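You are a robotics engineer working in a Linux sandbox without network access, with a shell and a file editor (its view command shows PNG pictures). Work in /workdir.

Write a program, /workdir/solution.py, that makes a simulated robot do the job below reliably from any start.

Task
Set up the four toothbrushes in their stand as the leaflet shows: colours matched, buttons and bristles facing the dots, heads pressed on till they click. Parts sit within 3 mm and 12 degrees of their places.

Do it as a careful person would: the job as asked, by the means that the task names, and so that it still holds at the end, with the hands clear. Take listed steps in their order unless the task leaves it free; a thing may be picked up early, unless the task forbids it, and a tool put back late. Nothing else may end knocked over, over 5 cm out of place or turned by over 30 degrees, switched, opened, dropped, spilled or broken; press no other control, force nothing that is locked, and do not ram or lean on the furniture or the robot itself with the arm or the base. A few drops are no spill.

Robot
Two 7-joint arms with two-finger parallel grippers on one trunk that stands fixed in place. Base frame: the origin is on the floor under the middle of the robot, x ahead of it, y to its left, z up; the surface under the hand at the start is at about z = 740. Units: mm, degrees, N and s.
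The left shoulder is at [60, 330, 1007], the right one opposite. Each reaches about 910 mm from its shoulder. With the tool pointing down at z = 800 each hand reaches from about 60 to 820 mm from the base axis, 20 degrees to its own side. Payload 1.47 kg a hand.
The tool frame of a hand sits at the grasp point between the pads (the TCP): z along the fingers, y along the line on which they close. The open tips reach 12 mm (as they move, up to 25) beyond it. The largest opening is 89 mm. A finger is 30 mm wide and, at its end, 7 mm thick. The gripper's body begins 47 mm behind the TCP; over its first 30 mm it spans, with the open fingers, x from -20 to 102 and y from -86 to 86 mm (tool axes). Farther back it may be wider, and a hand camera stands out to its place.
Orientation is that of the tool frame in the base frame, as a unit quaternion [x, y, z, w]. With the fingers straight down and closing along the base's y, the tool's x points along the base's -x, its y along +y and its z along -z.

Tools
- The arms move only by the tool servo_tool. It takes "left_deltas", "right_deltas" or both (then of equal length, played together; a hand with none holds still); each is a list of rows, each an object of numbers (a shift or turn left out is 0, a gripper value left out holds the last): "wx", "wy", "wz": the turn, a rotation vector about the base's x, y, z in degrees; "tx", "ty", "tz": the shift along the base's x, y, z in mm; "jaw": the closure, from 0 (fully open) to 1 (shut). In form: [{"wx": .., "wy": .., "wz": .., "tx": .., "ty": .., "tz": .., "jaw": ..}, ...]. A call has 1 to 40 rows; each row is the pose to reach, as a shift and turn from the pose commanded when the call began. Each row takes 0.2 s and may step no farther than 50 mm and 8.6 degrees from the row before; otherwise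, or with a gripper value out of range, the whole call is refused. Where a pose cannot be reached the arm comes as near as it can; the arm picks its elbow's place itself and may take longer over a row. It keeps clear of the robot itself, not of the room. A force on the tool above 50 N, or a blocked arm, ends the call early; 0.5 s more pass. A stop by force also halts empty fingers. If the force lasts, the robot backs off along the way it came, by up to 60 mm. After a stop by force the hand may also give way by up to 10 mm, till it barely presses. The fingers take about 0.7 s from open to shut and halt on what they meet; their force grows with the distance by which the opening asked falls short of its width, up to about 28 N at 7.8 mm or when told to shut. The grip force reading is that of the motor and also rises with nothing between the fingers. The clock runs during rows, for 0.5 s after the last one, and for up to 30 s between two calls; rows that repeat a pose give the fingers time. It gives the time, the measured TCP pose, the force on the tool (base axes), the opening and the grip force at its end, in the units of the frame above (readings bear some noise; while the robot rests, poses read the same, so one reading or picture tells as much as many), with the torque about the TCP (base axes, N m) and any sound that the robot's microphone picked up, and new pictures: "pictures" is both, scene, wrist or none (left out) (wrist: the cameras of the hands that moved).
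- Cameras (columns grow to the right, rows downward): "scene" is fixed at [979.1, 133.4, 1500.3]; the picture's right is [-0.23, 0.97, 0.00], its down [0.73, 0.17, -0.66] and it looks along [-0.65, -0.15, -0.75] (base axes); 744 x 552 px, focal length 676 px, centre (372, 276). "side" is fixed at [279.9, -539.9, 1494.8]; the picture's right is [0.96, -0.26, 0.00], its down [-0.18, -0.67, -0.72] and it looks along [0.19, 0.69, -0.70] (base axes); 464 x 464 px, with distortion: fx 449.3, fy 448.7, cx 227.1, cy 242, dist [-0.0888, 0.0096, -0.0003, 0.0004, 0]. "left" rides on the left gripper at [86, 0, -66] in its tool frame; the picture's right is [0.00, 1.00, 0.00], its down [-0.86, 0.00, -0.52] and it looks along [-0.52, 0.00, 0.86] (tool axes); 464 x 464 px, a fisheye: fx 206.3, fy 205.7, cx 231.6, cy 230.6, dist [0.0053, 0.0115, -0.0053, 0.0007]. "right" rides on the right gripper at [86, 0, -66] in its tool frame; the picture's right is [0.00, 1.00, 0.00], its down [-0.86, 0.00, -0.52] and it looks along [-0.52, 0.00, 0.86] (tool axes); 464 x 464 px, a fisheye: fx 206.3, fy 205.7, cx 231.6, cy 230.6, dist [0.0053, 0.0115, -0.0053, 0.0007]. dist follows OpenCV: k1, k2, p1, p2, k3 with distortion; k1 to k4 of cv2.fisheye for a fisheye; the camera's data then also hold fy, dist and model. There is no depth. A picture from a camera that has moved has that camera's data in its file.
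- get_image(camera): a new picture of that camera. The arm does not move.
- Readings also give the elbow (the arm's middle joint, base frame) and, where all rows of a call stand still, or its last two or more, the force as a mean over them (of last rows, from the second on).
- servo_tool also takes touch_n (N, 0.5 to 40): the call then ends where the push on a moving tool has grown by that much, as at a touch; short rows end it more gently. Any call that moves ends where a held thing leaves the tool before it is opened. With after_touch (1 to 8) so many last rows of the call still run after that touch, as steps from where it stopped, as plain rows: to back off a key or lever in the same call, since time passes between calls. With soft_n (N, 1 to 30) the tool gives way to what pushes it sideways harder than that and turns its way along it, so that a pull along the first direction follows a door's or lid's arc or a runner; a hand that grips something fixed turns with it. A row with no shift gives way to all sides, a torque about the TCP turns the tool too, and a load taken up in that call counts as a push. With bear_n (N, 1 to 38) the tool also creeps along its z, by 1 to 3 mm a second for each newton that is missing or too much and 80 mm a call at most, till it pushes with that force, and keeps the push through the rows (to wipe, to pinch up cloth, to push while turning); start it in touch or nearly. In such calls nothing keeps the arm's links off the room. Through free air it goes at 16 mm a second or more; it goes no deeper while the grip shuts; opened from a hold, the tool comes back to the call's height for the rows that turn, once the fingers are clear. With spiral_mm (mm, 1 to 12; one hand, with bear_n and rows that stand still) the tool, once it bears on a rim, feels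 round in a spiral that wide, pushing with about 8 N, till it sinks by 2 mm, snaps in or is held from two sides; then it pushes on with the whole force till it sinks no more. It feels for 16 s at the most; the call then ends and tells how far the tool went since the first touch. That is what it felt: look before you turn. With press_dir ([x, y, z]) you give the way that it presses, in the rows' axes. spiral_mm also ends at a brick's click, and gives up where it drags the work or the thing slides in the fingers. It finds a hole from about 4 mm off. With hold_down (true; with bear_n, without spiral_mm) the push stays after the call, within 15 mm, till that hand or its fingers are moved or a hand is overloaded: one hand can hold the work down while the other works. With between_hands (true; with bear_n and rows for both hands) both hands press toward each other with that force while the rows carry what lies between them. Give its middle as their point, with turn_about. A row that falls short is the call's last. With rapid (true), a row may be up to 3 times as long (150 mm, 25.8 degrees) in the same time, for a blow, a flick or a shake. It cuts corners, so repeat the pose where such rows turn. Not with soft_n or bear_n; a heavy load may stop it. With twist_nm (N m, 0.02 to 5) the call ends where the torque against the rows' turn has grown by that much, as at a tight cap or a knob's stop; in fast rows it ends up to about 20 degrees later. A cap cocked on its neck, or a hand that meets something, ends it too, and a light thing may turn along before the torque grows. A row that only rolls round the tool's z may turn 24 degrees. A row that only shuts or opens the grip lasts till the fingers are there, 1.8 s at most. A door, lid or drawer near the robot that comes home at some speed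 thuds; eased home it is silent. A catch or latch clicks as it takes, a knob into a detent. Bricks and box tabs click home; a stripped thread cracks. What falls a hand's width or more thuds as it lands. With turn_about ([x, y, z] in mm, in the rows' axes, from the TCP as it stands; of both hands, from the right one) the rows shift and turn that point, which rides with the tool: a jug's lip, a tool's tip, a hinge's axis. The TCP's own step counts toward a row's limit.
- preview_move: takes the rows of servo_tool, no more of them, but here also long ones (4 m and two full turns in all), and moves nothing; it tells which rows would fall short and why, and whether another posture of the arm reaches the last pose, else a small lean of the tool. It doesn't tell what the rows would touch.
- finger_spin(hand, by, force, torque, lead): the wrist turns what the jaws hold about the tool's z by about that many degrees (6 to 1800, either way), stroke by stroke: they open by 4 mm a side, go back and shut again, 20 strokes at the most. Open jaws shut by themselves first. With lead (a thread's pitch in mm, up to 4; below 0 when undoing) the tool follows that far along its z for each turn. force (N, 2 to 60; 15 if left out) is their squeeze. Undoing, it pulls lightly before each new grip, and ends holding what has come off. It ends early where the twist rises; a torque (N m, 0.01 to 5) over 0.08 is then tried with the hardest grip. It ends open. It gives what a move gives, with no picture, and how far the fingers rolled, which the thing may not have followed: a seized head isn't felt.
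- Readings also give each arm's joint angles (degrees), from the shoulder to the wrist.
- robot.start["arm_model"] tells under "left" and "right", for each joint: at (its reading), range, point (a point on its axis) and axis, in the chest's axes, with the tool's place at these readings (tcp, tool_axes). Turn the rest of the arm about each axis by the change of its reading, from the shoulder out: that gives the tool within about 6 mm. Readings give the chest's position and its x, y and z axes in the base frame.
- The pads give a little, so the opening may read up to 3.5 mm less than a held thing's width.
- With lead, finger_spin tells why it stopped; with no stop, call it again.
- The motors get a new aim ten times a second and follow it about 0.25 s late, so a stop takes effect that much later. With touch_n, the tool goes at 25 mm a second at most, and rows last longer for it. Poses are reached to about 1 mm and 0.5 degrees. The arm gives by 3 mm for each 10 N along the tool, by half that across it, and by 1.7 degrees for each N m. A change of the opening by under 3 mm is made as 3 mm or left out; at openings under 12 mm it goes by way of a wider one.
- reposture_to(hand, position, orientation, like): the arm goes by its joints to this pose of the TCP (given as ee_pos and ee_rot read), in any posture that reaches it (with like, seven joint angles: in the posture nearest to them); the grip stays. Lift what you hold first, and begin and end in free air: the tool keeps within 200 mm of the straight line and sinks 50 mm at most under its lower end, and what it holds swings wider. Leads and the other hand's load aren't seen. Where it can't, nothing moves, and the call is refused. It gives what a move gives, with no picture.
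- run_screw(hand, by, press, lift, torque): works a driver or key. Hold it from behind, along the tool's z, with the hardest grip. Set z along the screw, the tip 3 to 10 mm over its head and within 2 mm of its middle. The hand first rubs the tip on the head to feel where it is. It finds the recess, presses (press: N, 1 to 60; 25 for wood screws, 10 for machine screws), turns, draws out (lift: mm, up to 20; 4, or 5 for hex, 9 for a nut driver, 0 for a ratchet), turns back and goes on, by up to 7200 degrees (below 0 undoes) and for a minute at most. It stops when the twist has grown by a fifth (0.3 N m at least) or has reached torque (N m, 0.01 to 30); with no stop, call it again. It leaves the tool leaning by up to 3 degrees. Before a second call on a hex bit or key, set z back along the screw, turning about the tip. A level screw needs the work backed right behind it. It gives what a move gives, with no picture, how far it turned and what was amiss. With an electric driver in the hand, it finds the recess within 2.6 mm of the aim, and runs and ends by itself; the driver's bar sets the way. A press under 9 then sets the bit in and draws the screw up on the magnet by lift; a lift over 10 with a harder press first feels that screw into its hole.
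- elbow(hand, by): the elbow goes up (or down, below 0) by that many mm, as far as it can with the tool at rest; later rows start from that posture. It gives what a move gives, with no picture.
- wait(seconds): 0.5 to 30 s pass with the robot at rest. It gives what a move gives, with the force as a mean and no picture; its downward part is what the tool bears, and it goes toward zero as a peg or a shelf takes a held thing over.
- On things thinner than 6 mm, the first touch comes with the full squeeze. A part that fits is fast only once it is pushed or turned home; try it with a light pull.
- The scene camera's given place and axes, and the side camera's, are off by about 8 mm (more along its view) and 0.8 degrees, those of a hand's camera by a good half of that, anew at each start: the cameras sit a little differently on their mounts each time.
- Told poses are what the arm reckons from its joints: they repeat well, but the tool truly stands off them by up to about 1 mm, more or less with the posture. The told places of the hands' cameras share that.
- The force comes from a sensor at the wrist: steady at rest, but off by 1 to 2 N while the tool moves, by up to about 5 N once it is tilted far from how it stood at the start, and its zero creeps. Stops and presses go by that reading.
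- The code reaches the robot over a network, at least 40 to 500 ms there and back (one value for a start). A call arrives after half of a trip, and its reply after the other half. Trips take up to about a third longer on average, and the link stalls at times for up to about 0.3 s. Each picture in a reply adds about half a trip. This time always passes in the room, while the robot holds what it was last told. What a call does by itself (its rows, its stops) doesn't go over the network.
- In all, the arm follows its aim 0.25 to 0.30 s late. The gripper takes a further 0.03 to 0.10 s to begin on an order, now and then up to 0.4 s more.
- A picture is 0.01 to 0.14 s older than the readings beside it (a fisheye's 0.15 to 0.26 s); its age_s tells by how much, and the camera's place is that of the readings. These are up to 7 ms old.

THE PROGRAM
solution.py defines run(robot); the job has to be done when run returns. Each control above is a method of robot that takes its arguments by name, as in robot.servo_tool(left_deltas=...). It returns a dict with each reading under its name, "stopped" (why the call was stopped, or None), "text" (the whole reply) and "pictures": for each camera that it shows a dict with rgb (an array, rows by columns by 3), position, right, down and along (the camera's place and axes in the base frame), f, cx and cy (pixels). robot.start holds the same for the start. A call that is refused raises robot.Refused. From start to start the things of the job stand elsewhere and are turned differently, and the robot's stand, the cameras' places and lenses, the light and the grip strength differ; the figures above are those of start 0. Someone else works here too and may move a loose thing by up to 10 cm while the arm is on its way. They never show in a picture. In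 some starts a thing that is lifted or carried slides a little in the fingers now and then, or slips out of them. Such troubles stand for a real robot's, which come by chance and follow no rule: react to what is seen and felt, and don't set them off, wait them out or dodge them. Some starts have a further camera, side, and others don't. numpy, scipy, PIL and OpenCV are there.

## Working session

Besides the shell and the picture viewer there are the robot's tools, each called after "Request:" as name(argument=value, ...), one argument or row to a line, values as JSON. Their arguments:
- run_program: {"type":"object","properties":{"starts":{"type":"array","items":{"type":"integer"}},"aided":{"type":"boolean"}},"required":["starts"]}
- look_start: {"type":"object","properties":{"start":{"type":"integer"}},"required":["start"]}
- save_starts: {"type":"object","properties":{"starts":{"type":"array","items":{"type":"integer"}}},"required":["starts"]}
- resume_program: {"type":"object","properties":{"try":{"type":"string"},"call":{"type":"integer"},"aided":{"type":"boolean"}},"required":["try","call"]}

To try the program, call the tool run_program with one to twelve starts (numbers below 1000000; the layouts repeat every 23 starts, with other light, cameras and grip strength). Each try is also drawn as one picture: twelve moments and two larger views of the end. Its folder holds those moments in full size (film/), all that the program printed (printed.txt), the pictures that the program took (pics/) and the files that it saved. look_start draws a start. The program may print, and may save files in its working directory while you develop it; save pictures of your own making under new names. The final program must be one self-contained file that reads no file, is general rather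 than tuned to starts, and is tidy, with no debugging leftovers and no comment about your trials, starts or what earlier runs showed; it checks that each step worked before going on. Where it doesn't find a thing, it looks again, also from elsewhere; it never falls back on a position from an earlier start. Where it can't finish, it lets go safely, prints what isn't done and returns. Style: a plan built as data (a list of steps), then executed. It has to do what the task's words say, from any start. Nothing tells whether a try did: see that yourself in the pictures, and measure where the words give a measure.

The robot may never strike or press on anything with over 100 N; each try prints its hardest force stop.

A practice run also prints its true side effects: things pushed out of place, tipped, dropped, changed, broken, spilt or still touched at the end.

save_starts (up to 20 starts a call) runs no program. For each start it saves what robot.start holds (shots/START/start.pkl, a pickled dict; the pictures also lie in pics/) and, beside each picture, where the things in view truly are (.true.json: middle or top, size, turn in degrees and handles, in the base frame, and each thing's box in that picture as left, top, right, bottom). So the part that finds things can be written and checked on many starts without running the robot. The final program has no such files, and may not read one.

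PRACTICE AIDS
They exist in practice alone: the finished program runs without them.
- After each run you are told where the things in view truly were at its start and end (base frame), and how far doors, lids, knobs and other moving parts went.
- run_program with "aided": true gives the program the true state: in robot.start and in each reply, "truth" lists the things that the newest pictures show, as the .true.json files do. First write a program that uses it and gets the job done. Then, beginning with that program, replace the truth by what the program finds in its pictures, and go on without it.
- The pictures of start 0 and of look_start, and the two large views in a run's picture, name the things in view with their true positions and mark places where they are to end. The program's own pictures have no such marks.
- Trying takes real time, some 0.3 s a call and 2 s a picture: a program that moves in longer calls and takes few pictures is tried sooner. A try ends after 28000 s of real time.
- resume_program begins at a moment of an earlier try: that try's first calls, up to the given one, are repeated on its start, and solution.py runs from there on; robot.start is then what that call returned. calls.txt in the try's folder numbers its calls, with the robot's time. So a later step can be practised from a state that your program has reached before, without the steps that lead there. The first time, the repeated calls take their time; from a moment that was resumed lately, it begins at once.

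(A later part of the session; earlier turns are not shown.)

```bash
cd /workdir && cat src/i_job.py; cat dev/trace.py
```

```text
# --------------------------------------------------------------------------------------- the job

Step = namedtuple('Step', 'action kind slot')
ATTEMPTS, TAPS, CLICK_FORCE = 7, 14, 45
OVERVIEWS = [(600, 0), (650, -100), (560, 120), (700, 0)]
# how far toward the arm's own side of the stand to look, the wrist's roll, where the tool frame
# has that point, and the gap of the fingers
SURVEY = [(0, 30, (-190, 0, 190), 89), (0, 60, (-20, -50, 165), 89), (0, 170, (50, -30, 160), 15),
          (0, 100, (20, 40, 170), 45), (170, 25, (-130, 0, 170), 89)]
SEARCH = [(40, (-60, 0, 200)), (40, (-40, 110, 200)), (130, (0, -60, 200))]


def make_plan(scene):
    """Handles, rings, heads; each from the far end of the row, so the hands work toward the robot."""
    slots = np.argsort(-apply(scene.stand, HOLES)[:, 0]).tolist()
    stages = [(Handle, ('put', 'check')), (Ring, ('put',)), (Head, ('put', 'click'))]
    return [Step(action, kind, slot) for kind, actions in stages for slot in slots for action in actions]


class Job:
    def __init__(self, robot):
        self.arms = [Arm(robot, side) for side in ('left', 'right')]
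        self.arm, self.scene, self.grasp = self.arms[0], None, None

    # ---- looking round

    def room(self, *but):
        """The known things; while some are unknown, also a floor over the height of a handle."""
        if self.scene and len(self.scene.supplied):
            return self.scene.room(*but)
        return Room(np.zeros((0, 4)), TABLE + BOARD_HEIGHT + SHAFT_TOP, 900)

    def use(self, arm):
        """Work with one arm; the other waits at its side."""
        for other in self.arms:
            if (other is not arm or other.twisted) and differ(other.aim, other.home, 5, 5):
                other.travel(other.home, self.room())
            if other.twisted:
                other.untwist()
        self.arm = arm
        return arm

    def look_at(self, point, roll, offset, gap=None):
        arm, room = self.arm, self.room()
        return arm.travel(arm.vantage(np.array(point, float), roll, offset, room), room, gap, look=True)

    def look_from(self, point, side):
        """A close view of a point from a side, by the hand that gets it best."""
        room = self.room()
        options = {arm: arm.viewpoint(point, unit(side), room) for arm in self.arms}
        arm = min(options, key=lambda arm: options[arm][1] + .7 * (arm is not self.arm))
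        if np.isinf(options[arm][1]):
            raise Mishap('neither camera gets there')
        return self.use(arm).travel(options[arm][0], room, 50, look=True)

    def first_sight(self):
        """The stand's rough pose and its colours."""
        height = TABLE + BOARD_HEIGHT + STAND_SIZE[2]
        for arm, place in itertools.product(self.arms, OVERVIEWS):
            self.use(arm)
            found = search_stand([self.look_at((*place, height), 40, (0, 0, 270), FULL_GAP)], ZONE, height)
            if found:
                return found
        raise Mishap('the stand is not to be seen')

    def survey(self):
        """Find the stand, calibrate both cameras on it and find the parts."""
        stand, colours = self.first_sight()
        views = []
        for arm in self.arms:
            self.use(arm)
            for _ in range(3):
                own = [self.look_at(stand[:3, 3] + Y * aside * arm.sign, *vantage) for aside, *vantage in SURVEY]
                fitted = calibrate(arm.eye, own, stand, colours, ZONE)
                found = fitted is not None and search_stand(own, ZONE, fitted[2, 3])
                if found:
                    break
                stand, colours = search_stand(own[-2:], ZONE, stand[2, 3]) or (stand, colours)
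            else:
                raise Mishap(f'the {arm.side} camera cannot be calibrated')
            stand, colours = found
            views += own
        scene = self.scene = Scene(stand, colours)
        scene.measure_stand(own[1:4])
        for part in scene.parts:
            scene.find(part, views, fallen=False)
        scene.supplied = np.array([(*part.pose[:3, 3], 14) for part in scene.known()])

    def search(self, part, near):
        """Look for a part round a point, then all over the board, with either hand."""
        middle = self.scene.supplied[:, :3].mean(0)
        points = [near] + [middle + shift for shift in (0 * X, -170 * Y, 170 * Y, -150 * X)]
        for point in points:
            point = np.r_[point[:2], self.scene.board]
            self.use(min(self.arms, key=lambda arm: norm(point - arm.shoulder) - 90 * (arm is self.arm)))
            if self.scene.find(part, [self.look_at(point, *vantage, FULL_GAP) for vantage in SEARCH], fallen=True):
                return
        raise Mishap(f'the {part} is not to be seen')

    def find_stand(self):
        """Find the stand again, with whatever is in the hand."""
        scene = self.scene
        views = []
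        for vantage in SEARCH:
            views.append(self.look_at(scene.stand[:3, 3], *vantage))
            found = search_stand(views, ZONE, scene.stand[2, 3], lambda view: view.held)
            if found and found[1] == scene.colours:
                scene.place_stand(found[0])
                if scene.measure_stand(views):
                    return
        raise Mishap('the stand is not to be seen')

    # ---- taking a part

    def choose(self, part, slot, taking=None):
        scene = self.scene
        room = scene.room(part, *scene.in_slot(slot))
        taking = taking or {arm: stances(part, part.pose, arm, room, part.opening) + (arm is not self.arm)
                            for arm in self.arms}
        return choose_grasp(part, taking, scene.seat(part, slot), self.arms, room, lambda: scene.rests(part))

    def pick_part(self, step):
        """The loose part for a step; of the heads, the one that is easiest to bring."""
        loose = [part for part in self.scene.parts if isinstance(part, step.kind) and part.slot is None
                 and (step.kind is Head or part.colour == self.scene.colours[step.slot])]
        for part in loose:
            if part.pose is None:
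                self.search(part, part.last_seen)
        return min(loose, key=lambda part: self.choose(part, step.slot).cost) if len(loose) > 1 else loose[0]

    def take(self, part, slot):
        scene = self.scene
        for _ in range(3):
            grasp, believed = self.choose(part, slot), part.pose
            arm = self.use(grasp.arm)
            views = [arm.travel(pose(Z * part.rise) @ believed @ grasp.tool, self.room(), part.opening, look=True)]
            if not scene.measure(part, views, first=True):
                raise Mishap(f'the {part} is not where it was')
            if not differ(part.pose, believed, 10, 14):
                break
        arm.move(pose(Z * (part.rise - 8)) @ part.pose @ grasp.tool)
        if arm.move(part.pose @ grasp.tool, stride=5, touch=6, rest=2, look=True):
            part.lose()
            raise Mishap(f'the fingers met something on the way to the {part}')
        if not scene.measure(part, views + [arm.view()]):
            raise Mishap(f'the {part} is not between the fingers')
        miss = apply(inv(arm.tool), apply(part.pose, grasp.tool[:3, 3])) * (.5, 1, .5)
        if norm(miss) > .6:
            arm.shift(arm.tool[:3, :3] @ miss)
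        arm.follow([arm.aim], gap=0, rest=2)
        grip = inv(arm.tool) @ part.pose
        grip[1, 3] -= apply(grip, Z * part.edges[0])[1]
        part.lose()
        if not .72 * part.width < arm.gap < 1.15 * part.width:
            raise Mishap(f'the fingers did not close on the {part}')
        arm.load, arm.grip, self.grasp = part, grip, grasp._replace(tool=inv(grip))
        arm.shift(Z * (part.lead + 10), stride=15)

    # ---- putting it in its place

    def measure_grip(self, view):
        """Find how the part lies in the hand now, starting from how it was taken."""
        arm, part = self.arm, self.arm.load
        pivot = turn(Z * SPINS[self.grasp.spin]) @ pose(Z * (part.edges[0] + 5))
        found = fit(part.pieces, part.feature, view.tool @ inv(self.grasp.tool), [view], part.play_in_hand,
                    stages=(1.5, .7, .4, 0, 0, 0), pivot=pivot)
        arm.grip = inv(view.tool) @ found.pose
        view.held = [apply(found.pose, outline(part.pieces))]

    def line_up(self, part, slot):
        """Bring the held part over its seat, measuring both on the way. Gives the seat's pose."""
        arm, scene = self.arm, self.scene
        spin = turn(Z * wrap(yaw_of(self.grasp.goal) - yaw_of(scene.stand)))
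        views = []
        for height in (32, 10):
            over = pose(Z * (part.lead + height)) @ scene.seat(part, slot) @ spin @ inv(arm.grip)
            if views:
                arm.move(over, stride=12, rest=2, look=True)
            else:
                arm.travel(over, self.room(), look=True)
            views.append(arm.view())
            self.measure_grip(views[-1])
            if not (scene.measure_stand(views) if isinstance(part, Handle) else scene.measure_handle(slot, views)):
                arm.shift(Z * 20)
                self.find_stand()
                raise Mishap('the stand is not where it was')
        return scene.seat(part, slot) @ spin

    def feel_in(self, part, seat):
        """Lower the held part till it is past the rim; after a miss, try the likeliest place left."""
        arm = self.arm
        offsets = level_grid(((-4, 4.1), (-4, 4.1)), 0, .2)
        sight = unit((arm.tool @ arm.eye.mount - seat)[:3, 3] * (1, 1, 0))
        chance = (1 + (offsets @ sight / 1.2) ** 2 + (offsets @ np.cross(Z, sight) / .7) ** 2) ** -2.5
        for _ in range(TAPS):
            best = offsets.reshape(-1, 3)[blur(chance, part.play / .4).argmax()]
            arm.home_in(pose(best) @ seat @ inv(arm.grip), (part.rim + 5, part.rim + 2.5, -3))
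            landed = (arm.held - seat)[:3, 3]
            if landed[2] < part.rim - 3.5:
                return
            chance = chance * (.03 + ramp(norm(offsets - landed * (1, 1, 0), axis=-1) / part.play, .7, 1.3))
            arm.shift(Z * 6)
        raise Mishap(f'the {part} does not go on')

    def let_go(self):
        arm, part = self.arm, self.arm.load
        part.pose, arm.load = upright(arm.held[:3, 3], yaw_of(arm.held)), None
        arm.follow([arm.aim], gap=arm.gap + part.release - part.width, rest=1)
        arm.shift(Z * part.rise, stride=20, rest=2, look=True)
        return arm.view()

    def set_down(self, rest):
        arm = self.arm
        arm.travel(pose(Z * 30) @ rest @ inv(arm.grip), self.room())
        arm.home_in(rest @ inv(arm.grip), (-6,))
        self.let_go()

    def give(self, slot):
        arm, part, scene = self.arm, self.arm.load, self.scene
        as_held = np.full((len(SPINS), len(holds(type(part))[1])), np.inf)
        as_held[self.grasp.spin, self.grasp.hold] = 0
        self.grasp = self.choose(part, slot, {arm: as_held})._replace(tool=self.grasp.tool)
        if not self.grasp.final:
            return self.set_down(self.grasp.goal)
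        seat = self.line_up(part, slot)
        arm.clicked = False
        self.feel_in(part, seat)
        if (arm.held - seat)[2, 3] > part.short + 2:
            arm.press(part.push, (arm.held - seat)[2, 3] - (part.short or -3))
        view = self.let_go()
        part.slot, part.finished = slot, isinstance(part, Head) and arm.clicked
        if isinstance(part, Handle):
            there = scene.measure_handle(slot, [view]) and not differ(part.pose, seat, 4.5, 180)
        else:
            there = scene.ring_shows(part, view) if isinstance(part, Ring) else scene.measure_head(part, view)
        if not there:
            part.lose()
            raise Mishap(f'the {part} is not in its place')

    # ---- the steps

    def put(self, step):
        """Bring a loose part to its slot."""
        if not self.arm.load:
            self.take(self.pick_part(step), step.slot)
        self.give(step.slot)

    def check(self, step):
        """See that a handle's button faces the dots; if not, the handle has to be put in anew."""
        scene = self.scene
        handle = scene.in_slot(step.slot, Handle)[0]
        for spin in (0, 180, 90, -90):
            side = (scene.stand @ turn(Z * spin))[:3, 0] + .7 * Z
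            if scene.measure_front(step.slot, self.look_from(apply(handle.pose, BUTTON), side)):
                break
        else:
            self.find_stand()
            raise Mishap(f'the button of the {handle} is not to be seen')
        handle.finished = abs(wrap(yaw_of(handle.pose) - yaw_of(scene.stand))) < 6
        if not handle.finished:
            handle.slot = None
            raise Mishap(f'the {handle} does not face the dots')

    def click(self, step):
        """Press a head home with the tips of the shut fingers."""
        scene = self.scene
        head = scene.in_slot(step.slot, Head)[0]
        tip, options = Z * tip_reach(0), []
        for arm in self.arms:
            tools, cost = arm.aimed_at(apply(head.pose, Z * (HEAD_HEIGHT + 15)), [tip], head.pose[:3, 0], range(0, 25, 3))
            cost += 40 * (1 + tools[:, 2, 2]) + 1.5 * (arm is not self.arm)
            options.append((cost.min(), arm, tools[cost.argmin()]))
        _, arm, over = min(options, key=lambda option: option[0])
        if not scene.measure_head(head, self.use(arm).travel(over, self.room(), head.opening, look=True)):
            self.find_stand()
            raise Mishap(f'the {head} is not where it was')
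        arm.follow([arm.aim], gap=0, rest=1)
        arm.clicked = False
        if not arm.home_in(pose(apply(head.pose, Z * HEAD_HEIGHT), over[:3, :3]) @ pose(-tip), (8, 4, -6)):
            raise Mishap(f'the fingers have missed the {head}')
        before = arm.tool
        arm.press(CLICK_FORCE, head.rim)
        head.pose = pose(Z * (arm.tool - before)[2, 3]) @ head.pose
        arm.shift(Z * 18, stride=9)
        arm.follow([arm.aim], gap=head.opening, rest=3, look=True)
        seat = scene.seat(head, step.slot)
        there = scene.measure_head(head, arm.view())
        head.finished = there and (arm.clicked or (head.pose - seat)[2, 3] < 1.5)
        if not head.finished:
            raise Mishap(f'the {head} has not clicked')

    def is_done(self, step):
        return any(step.action == 'put' or part.finished for part in self.scene.in_slot(step.slot, step.kind))

    def recover(self):
        """After a mishap, free the hand of what it has lost and lift it clear."""
        arm = self.arm
        if arm.emptied:
            arm.load.last_seen, arm.load = arm.tool[:3, 3], None
        if not arm.load and arm.gap < 30:
            arm.follow([arm.aim], gap=36)
        if self.room().clearance(arm.tool[None], arm.gap)[0][0] < 25 or arm.tool[2, 3] < self.scene.board + 100:
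            arm.shift(Z * 60, stride=15)

    def carry_out(self, plan):
        """Always take the first step that is still open. One that keeps failing ends its slot."""
        attempts, given_up = dict.fromkeys(plan, 0), set()
        while step := next((step for step in plan if step.slot not in given_up and not self.is_done(step)), None):
            attempts[step] += 1
            if attempts[step] > ATTEMPTS:
                given_up.add(step.slot)
                if self.arm.load:
                    return
                continue
            try:
                getattr(self, step.action)(step)
            except Mishap as mishap:
                print(mishap)
                self.recover()


def run(robot):
    job = Job(robot)
    job.survey()
    plan = make_plan(job.scene)
    job.carry_out(plan)
    job.use(None)
    for step in plan:
        if not job.is_done(step):
            print('not done:', step.action, step.kind.__name__.lower(), job.scene.colours[step.slot])
import pickle as _pk, time as _time, traceback as _tb
_LOG=[]; _OUT=open('out.txt','w'); _S={}
def _say(*a): print(*a,file=_OUT,flush=True)
def _r(a,n=1): return '['+' '.join('%.*f'%(n,x) for x in np.ravel(a))+']'
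def _truth(frame):
    T=_S.get('truth') or []
    if not T: return ''
    def mid(t): return np.array(t['centre'])
    best=min(T,key=lambda t:norm(mid(t)-apply(frame,Z*dict(handle=66,head=37).get(_S.get('word'),0))) if _S.get('word','') in t['name'] else 1e9)
    return ' true %s %s yaw%.0f tilt%s z%s'%(best['name'][:14],_r(best['centre'][:2],0),wrap(best['yaw']-90),best['tilt'],_r(best['foot_top_z'],0))
_read=Arm.read
def _read2(self,o):
    _read(self,o)
    if not hasattr(self,'aim'): return
    import inspect
    who=[f.function for f in inspect.stack(0)[2:7] if f.function not in('follow','move','shift','_w','carry_out','<listcomp>')][:2]
    if o.get('truth'): _S['truth']=o['truth']
    _LOG.append(('/'.join(who),o))
    _say('%d %s t%.0f %s %s F%s g%.1f %s %s'%(len(_LOG),self.side[0],o['t'],'/'.join(who),_r(as_stance(self.tool)),_r(self.force),self.gap,(o['stopped'] or '')[17:75],o.get('heard') or ''),
         'held '+_r(self.held[:3,3]) if self.load else '')
Arm.read=_read2
_fit=fit; _FITS=[]
def fit(pieces,feature,guess,views,doubt,hiding=lambda view:(),stages=(2,2,1,.5,0,0,0,0),pivot=pose()):
    f=_fit(pieces,feature,guess,views,doubt,hiding,stages,pivot)
    import inspect
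    who=inspect.stack(0)[1].function
    if 'sightings' not in who:
        name=[k for k,v in globals().items() if v is pieces and k.isupper()]; name=name[0] if name else 'body'
        _S['word']='stand' if 'STAND' in name else 'handle' if 'HANDLE' in name else 'ring' if 'RING' in name else 'head'
        idx=[[i for i,(_,o) in enumerate(_LOG) if v.eye.side in o.get('pictures',{}) and o['pictures'][v.eye.side] is v.picture][0] for v in views]
        if name!='body':
            _FITS.append(dict(who=who,name=name,guess=guess,views=idx,side=[v.eye.side for v in views],doubt=doubt,hiding=[[np.float32(b[cv2.convexHull(v.project(b).astype(np.float32),returnPoints=False).ravel()]) for b in hiding(v)] for v in views],stages=stages,pivot=pivot,fit=tuple(f),call=len(_LOG),colour=_S.get('colour')))
            d=inv(guess@pivot)@f.pose@pivot
            _say('      %s %s %s yaw%.0f lean%.1f d%s%s m%.2f s%.2f'%(who,name,_r(f.pose[:3,3]),yaw_of(f.pose),lean_of(f.pose),_r(d[:3,3]),_r(rotvec(d)),f.match,f.sharp)+(_truth(f.pose) if who!='identify' else ''))
    return f
def _wrap(cls,name,before=None,after=None):
    old=getattr(cls,name)
    def _w(self,*a,**k):
        if before: before(self,*a,**k)
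        r=old(self,*a,**k)
        if after: after(self,r,*a,**k)
        return r
    setattr(cls,name,_w)
def _col(self,part,*a,**k): _S['colour']=part.colour
for _n in('find','measure','measure_head'): _wrap(Scene,_n,_col)
_wrap(Scene,'measure_front',lambda s,slot,v:_S.update(colour=s.colours[slot]),lambda s,r,*a:_say('      front',r))
_wrap(Scene,'measure_handle',lambda s,slot,v:_S.update(colour=s.colours[slot]))
_wrap(Job,'measure_grip',lambda s,v:_S.update(colour=s.arm.load.colour))
_wrap(Job,'take',lambda s,p,slot:_say('== take',p,'slot',slot))
_TAPS=[]
def _fi(s,p,seat): _say('   seat',_r(seat[:3,3]),'cost %.1f'%s.grasp.cost,'tilt %.0f'%(180-lean_of(s.grasp.tool)),'spin',SPINS[s.grasp.spin]); _TAPS.append([type(p).__name__[:2],0,len(_LOG),seat,s.arm.grip,s.arm.side])
_wrap(Job,'feel_in',_fi)
def _hi(s,r,goal,h):
    if _TAPS and len(h)>1 and s.load: _TAPS[-1][1]+=1
_wrap(Arm,'home_in',None,_hi)
_wrap(Job,'recover',lambda s:_say('!! recover',_tb.format_exc().strip().splitlines()[-1]))
_init=Job.__init__
def _init2(self,robot): _init(self,robot); _S['job']=self
Job.__init__=_init2
_run=run
def run(robot):
    _pk.dump(robot.start,open('start.pkl','wb'))
    try: _run(robot)
    finally:
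        job=_S['job']
        _pk.dump(_LOG,open('log.pkl','wb'))
        _pk.dump(dict(fits=_FITS,taps=_TAPS,eyes={a.side:(a.eye.mount,a.eye.gain) for a in job.arms}),open('fits.pkl','wb'))
        print('taps',' '.join('%s%d'%tuple(t[:2]) for t in _TAPS))
        print(_verdict())
def _verdict():
    T=_S.get('truth') or []; T={(t['name'],tuple(t['centre'])):t for t in T}.values()
    st=[t for t in T if 'stand' in t['name']]
    if not st: return ''
    return 'yaws '+' '.join('%s%d'%(t['name'][:1],wrap(t['yaw']-st[0]['yaw'])) for t in T if t['foot_top_z'][1]>890 and 'ring' not in t['name'] and 'leaf' not in t['name'])
```

```bash
cd /workdir && cat src/c_vision.py src/d_search.py src/e_calib.py
```

```text
# ------------------------------------------------------------------------------------- pictures

FULL_GAP = 88.9


def tip_reach(gap):
    """How far the fingertips stand beyond the TCP at an opening."""
    return np.sqrt(55 ** 2 - (35.5 - (FULL_GAP - gap) / 2) ** 2) - 30


def gripper_boxes(gap):
    """The gripper as boxes (low corner, high corner) in the tool frame; the fingers come first."""
    half, tip = gap / 2, tip_reach(gap)
    finger = [((-15, half, tip - 12), (15, half + 7.8, tip)),
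              ((-15, half, tip - 40), (15, half + 13.6, tip - 12)),
              ((-16, half + 3, tip - 52), (16, half + 23, tip - 36)),
              ((-17, min(half + 3, 12), -75), (17, half + 34, tip - 52))]
    mirrored = [((a[0], -b[1], a[2]), (b[0], -a[1], b[2])) for a, b in finger]
    body = [((-17, -half - 52, -75), (17, half + 52, -40)), ((-22, -54, -75), (38, 54, -47)), ((-42, -64, -250), (42, 64, -75)),
            ((-66, -24, -140), (-40, 24, -82)), ((38, -20, -100), (110, 20, -47))]
    return np.array(finger + mirrored + body, float)


def tool_pose(reading, side):
    return pose(reading[side + '_ee_pos'], Rotation.from_quat(reading[side + '_ee_rot']).as_matrix())


def told_axes(picture):
    u, _, v = np.linalg.svd(np.c_[picture['right'], picture['down'], picture['along']])
    return u @ v


class Eye:
    """What is known of a hand's camera: its pose on the tool and its colour cast."""

    def __init__(self, start, side):
        picture = start['pictures'][side]
        self.side = side
        self.told = inv(tool_pose(start, side)) @ pose(picture['position'], told_axes(picture))
        self.mount = self.told.copy()
        self.gain = np.ones(3, np.float32)


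class View:
    """One picture of a hand's fisheye camera."""

    def __init__(self, reading, eye):
        self.held = []                      # the outline of what the hand holds
        self.eye, self.picture = eye, reading['pictures'][eye.side]
        self.tool = pose(reading[eye.side + '_ee_pos'], told_axes(self.picture) @ eye.told[:3, :3].T)
        self.gap = reading[eye.side + '_finger_gap']
        self.size = self.picture['rgb'].shape[1::-1]

    @property
    def camera(self):
        return self.tool @ self.eye.mount

    @property
    def rgb(self):
        return self.picture['rgb'] * self.eye.gain

    def project(self, points):
        camera, lens = self.camera, self.picture
        q = (np.asarray(points, float) - camera[:3, 3]) @ camera[:3, :3]
        radius = np.hypot(q[..., 0], q[..., 1]) + 1e-9
        angle = np.minimum(np.arctan2(radius, q[..., 2]), 1.5)
        scale = angle * np.polyval([*lens['dist'][::-1], 1], angle ** 2) / radius
        return q[..., :2] * scale[..., None] * (lens['f'], lens['fy']) + (lens['cx'], lens['cy'])

    def sample(self, image, points):
        """The image's values at points in the room; 0 outside the picture."""
        uv = self.project(points).astype(np.float32)
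        flat = uv.reshape(-1, 2)
        flat = np.vstack([flat, np.zeros((-len(flat) % 256, 2), np.float32)]).reshape(-1, 256, 2)
        values = cv2.remap(image, flat, None, cv2.INTER_LINEAR).reshape(-1, *image.shape[2:])
        return values[:uv.size // 2].reshape(uv.shape[:-1] + image.shape[2:])

    def shade(self, mask, points):
        """Mark the outline of a convex body in a mask; its edges bend with the lens."""
        pairs = (points[:, None, None] + (points[None, :, None] - points[:, None, None])
                 * np.array([0, .25, .5])[:, None]).reshape(-1, 3) if len(points) < 12 else points
        cv2.fillConvexPoly(mask, cv2.convexHull(np.round(self.project(pairs)).astype(np.int32)), 1)

    def free(self, hiding=()):
        """1 where the picture shows the room, 0 on the gripper, the rim and the hiding bodies."""
        mask = np.ones(self.size[::-1], np.uint8)
        cv2.circle(mask, (round(self.picture['cx']), round(self.picture['cy'])), min(self.size) // 2 - 6, 0, -1)
        mask[int(self.project(apply(self.tool, (38, 0, -45)))[1]):] = 1
        for low, high in gripper_boxes(self.gap)[:8]:
            self.shade(mask, apply(self.tool, box(*zip(low, high))))
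        for points in hiding:
            self.shade(mask, points)
        return 1 - cv2.dilate(mask, np.ones((3, 3), np.uint8)).astype(np.float32)


def blur(image, sigma):
    return cv2.GaussianBlur(image, (0, 0), sigma)


def tinted(*colours, depth=1.0, slack=1.0):
    """A feature: how surely each pixel has one of the colours, from 0 to 1."""
    def feature(rgb):
        hue, saturation, value = cv2.split(cv2.cvtColor(blur(rgb, .6) / 255, cv2.COLOR_RGB2HSV))
        return np.max([ramp(abs(wrap(hue - centre)) / slack, width, .6 * width) * ramp(saturation / depth, low, high)
                       for centre, width, low, high in map(HUES.get, colours)], 0) * ramp(value, .05, .12)
    return feature


def printed(*colours):
    """A feature for marks printed on white: their colours against the lightest that is near."""
    tint = tinted(*colours, depth=.55, slack=1.8)
    return lambda rgb: tint(255 * rgb / (cv2.dilate(blur(rgb, 1), np.ones((25, 25), np.uint8)) + 5))


def pale(rgb):
    """A feature: how far each pixel stands out white from what lies round it."""
    least = np.clip(rgb.min(-1), 0, 255).astype(np.uint8)
    return ramp(blur(least.astype(np.float32), .7) / (cv2.medianBlur(least, 31) + 5.), 1, 1.25)


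# ------------------------------------------------------------- fitting a shape to the pictures

FINE = 5                                    # drawing resolution, in steps per pixel
Fit = namedtuple('Fit', 'pose spread match sharp')


class Patch:
    """The part of a view round a shape, and how a drawing of the shape compares with it."""

    def __init__(self, view, pieces, frame, feature, hiding, margin):
        self.view = view
        uv = view.project(apply(frame, outline(pieces)))
        self.low = np.clip(np.floor(uv.min(0)) - margin, 0, view.size).astype(int)
        high = np.clip(np.ceil(uv.max(0)) + margin, 0, view.size).astype(int)
        window = np.s_[self.low[1]:high[1], self.low[0]:high[0]]
        rgb = view.rgb[window]
        self.free = view.free(hiding(view))[window] if hiding else np.ones(rgb.shape[:2], np.float32)
        self.light = rgb ** 2 / 300
        self.usable = self.free.sum() > 200 and min(self.free.shape) > 8
        if self.usable:
            self.colour = feature(rgb)
        self.pixels_per_mm = view.picture['f'] / norm(view.camera[:3, 3] - apply(frame, pieces[-1].points[0]))
        self.order = self.back_to_front(pieces, frame)

    def back_to_front(self, pieces, frame):
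        sights = apply(inv(frame), self.view.camera[:3, 3]) - [piece.points.mean(0) for piece in pieces]
        facing = [0 if piece.facing is None else np.sign(sight @ piece.facing - .02)
                  for piece, sight in zip(pieces, unit(sights))]
        return np.lexsort((-norm(sights, axis=1), facing))

    def draw(self, pieces, frame, sigma):
        """The share of each label in each pixel, the background last."""
        height, width = self.free.shape
        canvas = np.zeros((height * FINE, width * FINE, 4), np.uint8)
        uv = self.view.project(apply(frame, outline(pieces)))
        uv = np.round(((uv - self.low + .5) * FINE - .5) * 16).astype(np.int32)
        outlines = np.split(uv, np.cumsum([len(piece.points) for piece in pieces]))
        for index in self.order:
            ink = [255 * (label == pieces[index].label) for label in range(4)]
            cv2.fillConvexPoly(canvas, cv2.convexHull(outlines[index]), ink, shift=4)
        share = blur(cv2.resize(canvas, (width, height), interpolation=cv2.INTER_AREA) / np.float32(255), sigma)
        return np.dstack([share, 1 - share.sum(-1)])

    def compare(self, share, coarse):
        """Each label's local colour, the picture, and the weight of each pixel."""
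        sigma = max(coarse, .01)
        weight = self.free * ramp(share[..., UNSURE], .25, .02)
        rgb = blur(self.light, sigma)
        colours = np.zeros(share.shape + (4,), np.float32)
        for label in range(5):
            pure = (weight * share[..., label] ** 4)[..., None]
            mean = (pure * rgb).sum((0, 1)) / (pure.sum() + 1e-6)
            local = blur(np.dstack([pure * rgb, pure]), 2 + coarse)
            colours[..., label, :3] = (local[..., :3] + 1e-3 * mean) / (local[..., 3:] + 1e-3)
        vivid = 250 if coarse else 0
        colours[..., COLOURED, 3] = vivid
        seen = np.dstack([rgb, vivid * blur(self.colour, sigma)])
        expected = np.einsum('hwl,hwlc->hwc', share, colours)
        contrast = 2 * np.einsum('hwl,hwl->hw', share, ((colours - expected[:, :, None]) ** 2).sum(-1))
        contrast /= 1.02 - (share ** 2).sum(-1)
        error = seen - expected
        noise = 3 + .4 * expected[..., :3].sum(-1) + .015 * contrast + (.1 if coarse else .6) * (error ** 2).sum(-1)
        return colours, error, weight / noise / 12

    def equations(self, drawing, steps, coarse):
        """Normal equations for the unknowns of drawing(change) -> (pieces, frame)."""
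        coarse, steps = coarse * self.pixels_per_mm, steps * (1 + coarse)
        sigma = np.hypot(.75, coarse)
        colours, error, weight = self.compare(self.draw(*drawing(0 * steps), sigma), coarse)
        slopes = []
        for step in np.diag(steps):
            change = self.draw(*drawing(step), sigma) - self.draw(*drawing(-step), sigma)
            slopes.append(np.einsum('hwl,hwlc->hwc', change, colours).ravel() / (2 * step.sum()))
        slopes = np.array(slopes)
        weighted = slopes * np.repeat(weight.ravel(), 4)
        return weighted @ slopes.T, weighted @ error.ravel()

    def misfit(self, pieces, frame):
        """How much of the picture a drawing leaves unexplained."""
        self.order = self.back_to_front(pieces, frame)
        error = self.compare(self.draw(pieces, frame, .9), .5)[1]
        return (self.free * np.log1p((error ** 2).sum(-1) / 1500)).sum()

    def agreement(self, pieces, frame):
        """Counts of pixels, each with its total: coloured as drawn, coloured just outside the
        drawing, and along the outline with the step in brightness that the drawing has."""
        share = self.draw(pieces, frame, .75)
        weight = self.free * (1 - share[..., UNSURE])
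        inside = weight * share[..., COLOURED] ** 2
        fringe = weight * (blur(share[..., COLOURED], 2.5) > .1) * (share[..., COLOURED] < .1)
        drawn, seen = np.gradient(share[..., -1]), np.gradient(np.log(blur(self.light, .5) + 10), axis=(0, 1))
        edge = weight * np.hypot(*drawn)
        across = norm(drawn[0][..., None] * seen[0] + drawn[1][..., None] * seen[1], axis=-1) / (np.hypot(*drawn) + 1e-6)
        sharp = ramp(across / (np.hypot(*norm(seen, axis=-1)) + .04), .4, .7)
        return [((total * hit).sum(), total.sum()) for total, hit in
                ((inside, self.colour), (fringe, self.colour), (edge, sharp))]


def fit(pieces, feature, guess, views, doubt, hiding=lambda view: (), stages=(2, 2, 1, .5, 0, 0, 0, 0), pivot=pose()):
    """The pose near a guess at which a drawing of the pieces best explains the views.

    doubt gives the guess's uncertainty as three shifts and three turns of the frame pivot, which
    rides on the shape; what has 0 stays fixed. stages are the blurs, in mm, to work through.
    match tells how well the colours agree and sharp how much of the outline shows, up to 1.
    """
    doubt = np.array(doubt, float)
    loose = doubt > 0

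    def moved(values):
        change = np.zeros(6)
        change[loose] = values
        return guess @ pivot @ pose(change[:3]) @ turn(change[3:]) @ inv(pivot)

    patches = [Patch(view, pieces, guess, feature, hiding, 10 + 5 * stages[0]) for view in views]
    patches = [patch for patch in patches if patch.usable]
    extent = np.abs(apply(inv(pivot), outline(pieces))).max(0)
    levers = np.array([max(extent[1:]), max(extent[::2]), max(extent[:2])])
    steps = np.r_[.4, .4, .4, np.degrees(.5 / levers)][loose]
    values = np.zeros(loose.sum())
    for coarse in stages:
        information, pull = np.diag(doubt[loose] ** -2), -values / doubt[loose] ** 2
        for patch in patches:
            more = patch.equations(lambda step: (pieces, moved(values + step)), steps, coarse)
            information, pull = information + more[0], pull + more[1]
        values = values + 1.3 * np.linalg.solve(information, pull)
    spread = np.zeros(6)
    spread[loose] = np.sqrt(np.diag(inv(information)))
    hits, totals = sum((np.array(patch.agreement(pieces, moved(values))) for patch in patches), np.zeros((3, 2))).T
    coloured, spill, sharp = hits / (totals + 5)
    return Fit(moved(values), spread, coloured - spill, sharp)


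def best_spin(pieces, feature, frame, views, hiding):
    """The pose spun about its axis to where a drawing of the pieces best explains the views."""
    patches = [Patch(view, pieces, frame, feature, hiding, 24) for view in views]
    return min((frame @ turn(Z * spin) for spin in range(0, 360, 15)),
               key=lambda spun: sum(patch.misfit(pieces, spun) for patch in patches if patch.usable))

# ------------------------------------------------------------------- searching the work surface

class Evidence:
    """How strongly a set of views, taken together, shows a feature at points in the room."""

    def __init__(self, views, feature, hiding=lambda view: ()):
        self.layers = []
        for view in views:
            free = view.free(hiding(view))
            self.layers.append((view, np.dstack([feature(view.rgb) * free, free]).astype(np.float32)))

    def at(self, points):
        total = sum(view.sample(layer, points) for view, layer in self.layers)
        return total[..., 0] / np.maximum(total[..., 1], min(2, len(self.layers)))

    def on(self, frames, probes):
        """The feature at the probe points of each of many frames."""
        return self.at(np.einsum('nij,pj->npi', frames[:, :3, :3], probes) + frames[:, None, :3, 3])


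def level_grid(zone, height, step):
    xs, ys = np.meshgrid(np.arange(*zone[0], step), np.arange(*zone[1], step))
    return np.dstack([xs, ys, np.full(xs.shape, height)])


def spots(evidence, zone, height, radius, count):
    """The places on a level where the feature makes a spot of about that radius."""
    grid = level_grid(zone, height, 2)
    value = evidence.at(grid)
    value = blur(value, radius / 4) - blur(value, radius)
    peaks = (value >= cv2.dilate(value, np.ones((7, 7), np.uint8))) & (value > .02)
    return grid[peaks][np.argsort(-value[peaks])[:count]]


def spread_round(points, attitudes, step):
    """Frames at each point, in each attitude, turned about the vertical in steps."""
    turned = np.array([turn(Z * yaw) @ attitude for yaw in range(0, 360, step) for attitude in attitudes])
    frames = np.tile(turned, (len(points), 1, 1))
    frames[:, :3, 3] += np.repeat(points, len(turned), 0)
    return frames


def search_stand(views, zone, height, hiding=lambda view: ()):
    """The stand's rough pose and the colours of its dots, or None unless all four dots show."""
    tints = [Evidence(views, printed(colour), hiding) for colour in COLOURS]
    seeds = np.vstack([spots(tint, zone, height, 7, 10) for tint in tints[:3]])
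    if not len(seeds):
        return None
    frames = spread_round(seeds, [pose(-mark) for mark in DOTS], 2)
    around = (DOTS[:, None] + [(0, 14, 0), (0, -14, 0), (-11, 0, 0)]).reshape(-1, 3)
    votes = np.array([tint.on(frames, DOTS) - tint.on(frames, around).reshape(-1, 4, 3).mean(-1) for tint in tints])
    orders = np.array(list(itertools.permutations(range(4))))
    votes = votes.transpose(1, 0, 2)[:, orders, range(4)]
    light = Evidence(views, lambda rgb: rgb.min(-1))
    between = light.on(frames, (HOLES[1:] + HOLES[:-1]) / 2).mean(1) + 1
    holes = ramp(light.on(frames, HOLES) / between[:, None], .95, .75).mean(1)
    score = votes.mean(-1) + .5 * holes[:, None]
    best, order = np.unravel_index(score.argmax(), score.shape)
    if votes[best, order].min() < .2 or score.max() < .7:
        return None
    return frames[best], [COLOURS[index] for index in orders[order]]


def candidates(part, views, zone, places, hiding):
    """Likely poses of a part, best first. places lists levels, each with the attitudes on it."""
    tint = Evidence(views, part.feature, hiding)
    white = Evidence(views, pale, hiding) if isinstance(part, Head) else None
    found = []
    for level, attitudes in places:
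        height = level + np.mean([apply(attitude, part.key)[2] for attitude in attitudes])
        seeds = spots(tint, zone, height, part.spot, 12)
        seeds[:, 2] = level
        for seed in seeds:
            frames = spread_round(seed[None], attitudes, 10)
            score = tint.on(frames, part.inside).mean(1) - np.max([tint.on(frames, p).mean(1) for p in part.outside], 0)
            if white:
                body = white.on(frames, on_axis(range(4, 75, 6))).mean(1) - white.on(frames, ovals((10, 40), 16)).mean(1)
                score = np.sqrt(max(score.max(), 0)) * (.5 + body)
            found.append((score.max(), frames[score.argmax()]))
    kept = []
    for score, frame in sorted(found, key=lambda item: -item[0]):
        if score > .1 and all(norm(apply(frame, part.key) - apply(other, part.key)) > 15 for _, other in kept):
            kept.append((score, frame))
    return kept


def best_views(frame, part, views, hiding, count=3):
    """The views that show the most of a part at a pose, and the largest."""
    points, coloured = apply(frame, part.balls[:, :3]), apply(frame, part.inside)

    def worth(view):
        shown = view.sample(view.free(hiding(view)), points).mean()
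        colour = view.sample(part.feature(view.rgb).astype(np.float32), coloured).mean()
        return shown * (.3 + colour) / norm(view.camera[:3, 3] - points.mean(0))
    return sorted(views, key=worth)[-count:]


def identify(part, guess, views, hiding):
    """A part's fit from a rough place and any spin."""
    views, pivot = best_views(guess, part, views, hiding, 10), pose(Z * part.middle)
    doubt = np.array((3, 3, 0, 0, 0, 0) if lean_of(guess) < 45 else (1, 4, 6, 10, 1, 0))
    frame = fit(part.body, part.feature, guess, views[-3:], doubt, hiding, part.stages, pivot).pose
    if part.keyed:
        frame = best_spin(part.pieces, part.feature, frame, views, hiding)
    views = views[-3:] + [view for view in views[:-3] if part.turn_shows(frame, [view])][-2:]
    doubt = doubt / 2 + (0, 0, .5, 0, 0, 8 * part.turn_shows(frame, views))
    return fit(part.pieces, part.feature, frame, views, doubt, hiding, (1, .5, 0, 0), pivot)
# ------------------------------------------------------------------ calibrating a hand's camera

def dot_sightings(view, stand, colours):
    """Where a view shows the middles of the dots: (colour, pixel) pairs."""
    sightings = []
    for mark, colour in zip(DOTS, colours):
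        guess = stand @ pose(mark)
        if view.sample(view.free(), apply(guess, oval(0, 11))).min() > .9:
            found = fit([Piece(COLOURED, oval(0, DOT_RADIUS))], printed(colour),
                        guess, [view], (5, 5, 0, 0, 0, 0))
            if found.match > .5:
                sightings.append((colour, view.project(found.pose[:3, 3])))
    return sightings


def finger_sightings(view):
    """Where a view shows the two fingertips: (point in the room, pixel) pairs."""
    def dark(rgb):
        value = blur(rgb.max(-1), .6)
        return ramp(value / np.percentile(value, 85), .6, .35)

    sightings = []
    for side in (1, -1):
        finger = [Piece(COLOURED, box((-30, 0), (2.2 * side, 7.75 * side), (-36, 0))),
                  Piece(COLOURED, box((-29.4, -.6), (0, 3 * side), (-36, -1.65))),
                  Piece(COLOURED, box((-24.15, -5.85), (7 * side, 13.6 * side), (-36, -12))),
                  Piece(UNSURE, box((0, 1), (-14 * side, 24 * side), (-50, -23)), X),
                  Piece(UNSURE, box((-31, 0), (-side, 20 * side), (-50, -32)), X)]
        tip = view.tool @ pose((15, side * view.gap / 2, tip_reach(view.gap)))
        found = fit(finger, dark, tip, [view], (0, 6, 8, 0, 0, 0), hiding=None, stages=(4, 4, 3, 2, 1, .5, 0, 0, 0))
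        if found.match > .7:
            sightings.append((tip[:3, 3], view.project(found.pose[:3, 3])))
    return sightings


def calibrate(eye, views, stand, colours, zone):
    """Find the camera's pose on the tool and its colour cast from views of the stand's dots.

    Gives the stand's pose, or None if the views don't agree on it.
    """
    def errors(values):
        eye.mount = eye.told @ pose(values[:3]) @ turn(values[3:6])
        place = stand @ upright(values[6:9], values[9])
        misses = [(view.project(apply(place, mark)) - pixel) / .4 for view, mark, pixel in dots]
        misses += [(view.project(tip) - pixel) / .3 for view, tip, pixel in tips]
        return np.r_[np.ravel(misses), values[:3] / 6, values[3:6], values[6:] / 30]

    values = np.zeros(10)
    rough = [search_stand([view], zone, stand[2, 3]) for view in views]
    for _ in range(2):
        tips = [(view, *sighting) for view in views for sighting in finger_sightings(view)]
        dots = [(view, DOTS[colours.index(colour)], pixel) for view, found in zip(views, rough) if found
                for colour, pixel in dot_sightings(view, *found)]
        values = least_squares(errors, values, loss='soft_l1').x
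        misses = abs(errors(values))
        rough = [(stand @ upright(values[6:9], values[9]), colours)] * len(views)
    if len(dots) < 12 or len(tips) < 4 or np.median(misses) > 1:
        return None
    stand = rough[0][0]
    white = np.median([view.sample(view.rgb, apply(stand, mark - 14 * X + 20 * Y)) for view, mark, _ in dots], 0)
    eye.gain *= white.mean() / white
    return stand
```

```bash
cd /workdir && cat dev/lib.py dev/o.sh dev/build.py dev/bx.py; python3 dev/build.py dev/trace.py; wc solution.py; df -h /workdir | tail -1; du -sh runs
```

```text
import pickle,glob,sys,time,os
for _f in sorted(glob.glob('/workdir/src/[a-z]_*.py')): exec(compile(open(_f).read(),_f,'exec'),globals())
np.set_printoptions(precision=2,suppress=True,linewidth=200)
def load(run):
    d=glob.glob(f'/workdir/runs/{run}')[0]
    L=pickle.load(open(d+'/log.pkl','rb'))
    st=pickle.load(open(d+'/start.pkl','rb')) if os.path.exists(d+'/start.pkl') else pickle.load(open('/workdir/shots/0/start.pkl','rb'))
    return st,L
def tpose(t,z=None):
    return upright([*t['centre'][:2],t['foot_top_z'][0] if z is None else z],t['yaw']-90)
def overlay(view,pieces,frame,sc=5,margin=10,hiding=(),size=None):
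    p=Patch(view,pieces,frame,tinted("blue"),lambda v:hiding,margin)
    if p.free.size==0: return np.zeros((size or 50,size or 50,3),np.uint8)
    I=cv2.resize(np.clip(np.sqrt(p.light*300),0,255)**.8*255**.2,None,fx=sc,fy=sc,interpolation=cv2.INTER_CUBIC); I=np.clip(I,0,255).astype(np.uint8)
    sh=cv2.resize(p.draw(pieces,frame,.3),None,fx=sc,fy=sc,interpolation=cv2.INTER_CUBIC).argmax(-1).astype(np.uint8)
    e=(sh!=np.roll(sh,1,0))|(sh!=np.roll(sh,1,1)); yy,xx=np.indices(e.shape); e&=((xx//2+yy//2)%2==0)
    I[e]=(255,0,0); f=cv2.resize(p.free,None,fx=sc,fy=sc,interpolation=0); I[(f==0)&((xx+yy)%9==0)]=(0,120,255)
    if size:
        k=size/max(I.shape[:2]); I=cv2.resize(I,None,fx=k,fy=k,interpolation=cv2.INTER_AREA if k<1 else cv2.INTER_CUBIC)
    return I
def sheet(ims,cols,out='/workdir/v/a.png'):
    rows=[]
    for i in range(0,len(ims),cols):
        r=ims[i:i+cols]; h=max(a.shape[0] for a in r); rows.append(np.hstack([np.pad(a,((0,h-a.shape[0]+2),(0,2),(0,0))) for a in r]))
    w=max(r.shape[1] for r in rows); cv2.imwrite(out,np.vstack([np.pad(r,((0,0),(0,w-r.shape[1]),(0,0))) for r in rows])[...,::-1])

import json
def png_view(run,name,gap=88.8,eye=None):
    side=name.split('_')[1]; j=json.load(open(f'/workdir/runs/{run}/pics/{name}.json')); st=pickle.load(open(f'/workdir/runs/{run}/start.pkl','rb'))
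    pic=dict(j); pic['rgb']=cv2.imread(f'/workdir/runs/{run}/pics/{name}.png')[...,::-1].copy(); e=eye or Eye(st,side)
    T=pose(pic['position'],told_axes(pic))@inv(e.told)
    return View({'pictures':{side:pic},side+'_ee_pos':T[:3,3],side+'_finger_gap':gap},e)

class Run:
    """a traced run: views by log index, fits"""
    def __init__(s,run):
        s.dir=glob.glob(f'/workdir/runs/{run}')[0]; s.name=os.path.basename(s.dir); s.st,s.L=load(run); s.D=pickle.load(open(s.dir+'/fits.pkl','rb')); s.fits=s.D['fits']
        s.eyes={}
        for side,(m,g) in s.D['eyes'].items():
            e=Eye(s.st,side); e.mount=m; e.gain=g; s.eyes[side]=e
    def view(s,i,side=None):
        o=s.L[i][1]; side=side or list(o['pictures'])[0]; return View(o,s.eyes[side])
    def inputs(s,f):
        views=[s.view(i,side) for i,side in zip(f['views'],f['side'])]
        hid={id(v):[np.float64(b) for b in h] for v,h in zip(views,f['hiding'])}
        return views,(lambda v:hid.get(id(v),[]))
    def truth(s,f,i=None):
        n=f['name']; word='stand' if 'STAND' in n else f"{f['colour']} toothbrush" if 'HANDLE' in n else f"{f['colour']} marker" if 'RING' in n else 'head'
        T=[t for t in s.L[f['call']-1 if i is None else i][1].get('truth',[]) if word in t['name']]
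        p=apply(f['fit'][0],Z*(66 if 'HANDLE' in n else 37 if 'HEAD' in n else 0))
        return min(T,key=lambda t:norm(np.array(t['centre'])-p)) if T else None
def feat(f):
    n=f['name']; return printed(*COLOURS) if 'STAND' in n else (Handle if 'HANDLE' in n else Ring if 'RING' in n else Head)(f['colour']).feature
def label(I,text):
    I=I.copy(); cv2.putText(I,text,(2,12),0,.42,(0,0,0),3); cv2.putText(I,text,(2,12),0,.42,(255,255,0),1); return I
#!/bin/bash
# usage: o.sh run from to  (call numbers)
grep -v identify /workdir/runs/$1/out.txt | sed -E 's/\((right|left) hand\): the force on the tool changed by as much as ?a?/TOUCH/; s/ +/ /g; s/true (yellow|green|pink|blue) toothb[a-z]*/true \1/; s/new brush head/head/; s/toothbrush sta/stand/; s/ marker r[a-z]*//' | awk -v a=$2 -v b=$3 '/^[0-9]/{n=$1} n>=a && n<=b' | cut -c1-170
import glob,sys
# usage: build.py [extra dev file ...]  -> solution.py
text='\n\n'.join(open(f).read().strip('\n')+'\n' for f in sorted(glob.glob('/workdir/src/[a-z]_*.py'))+sys.argv[1:])
open('/workdir/solution.py','w').write(text)
import glob,sys
t='\n\n'.join(open(f).read() for f in sorted(glob.glob('/workdir/src/[a-i]_*.py'))+sys.argv[1:])
open('/workdir/solution.py','w').write(t)
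 1587  9426 78205 solution.py
/dev/vda        252G  2.3G   79G   3% /
783M	runs
```

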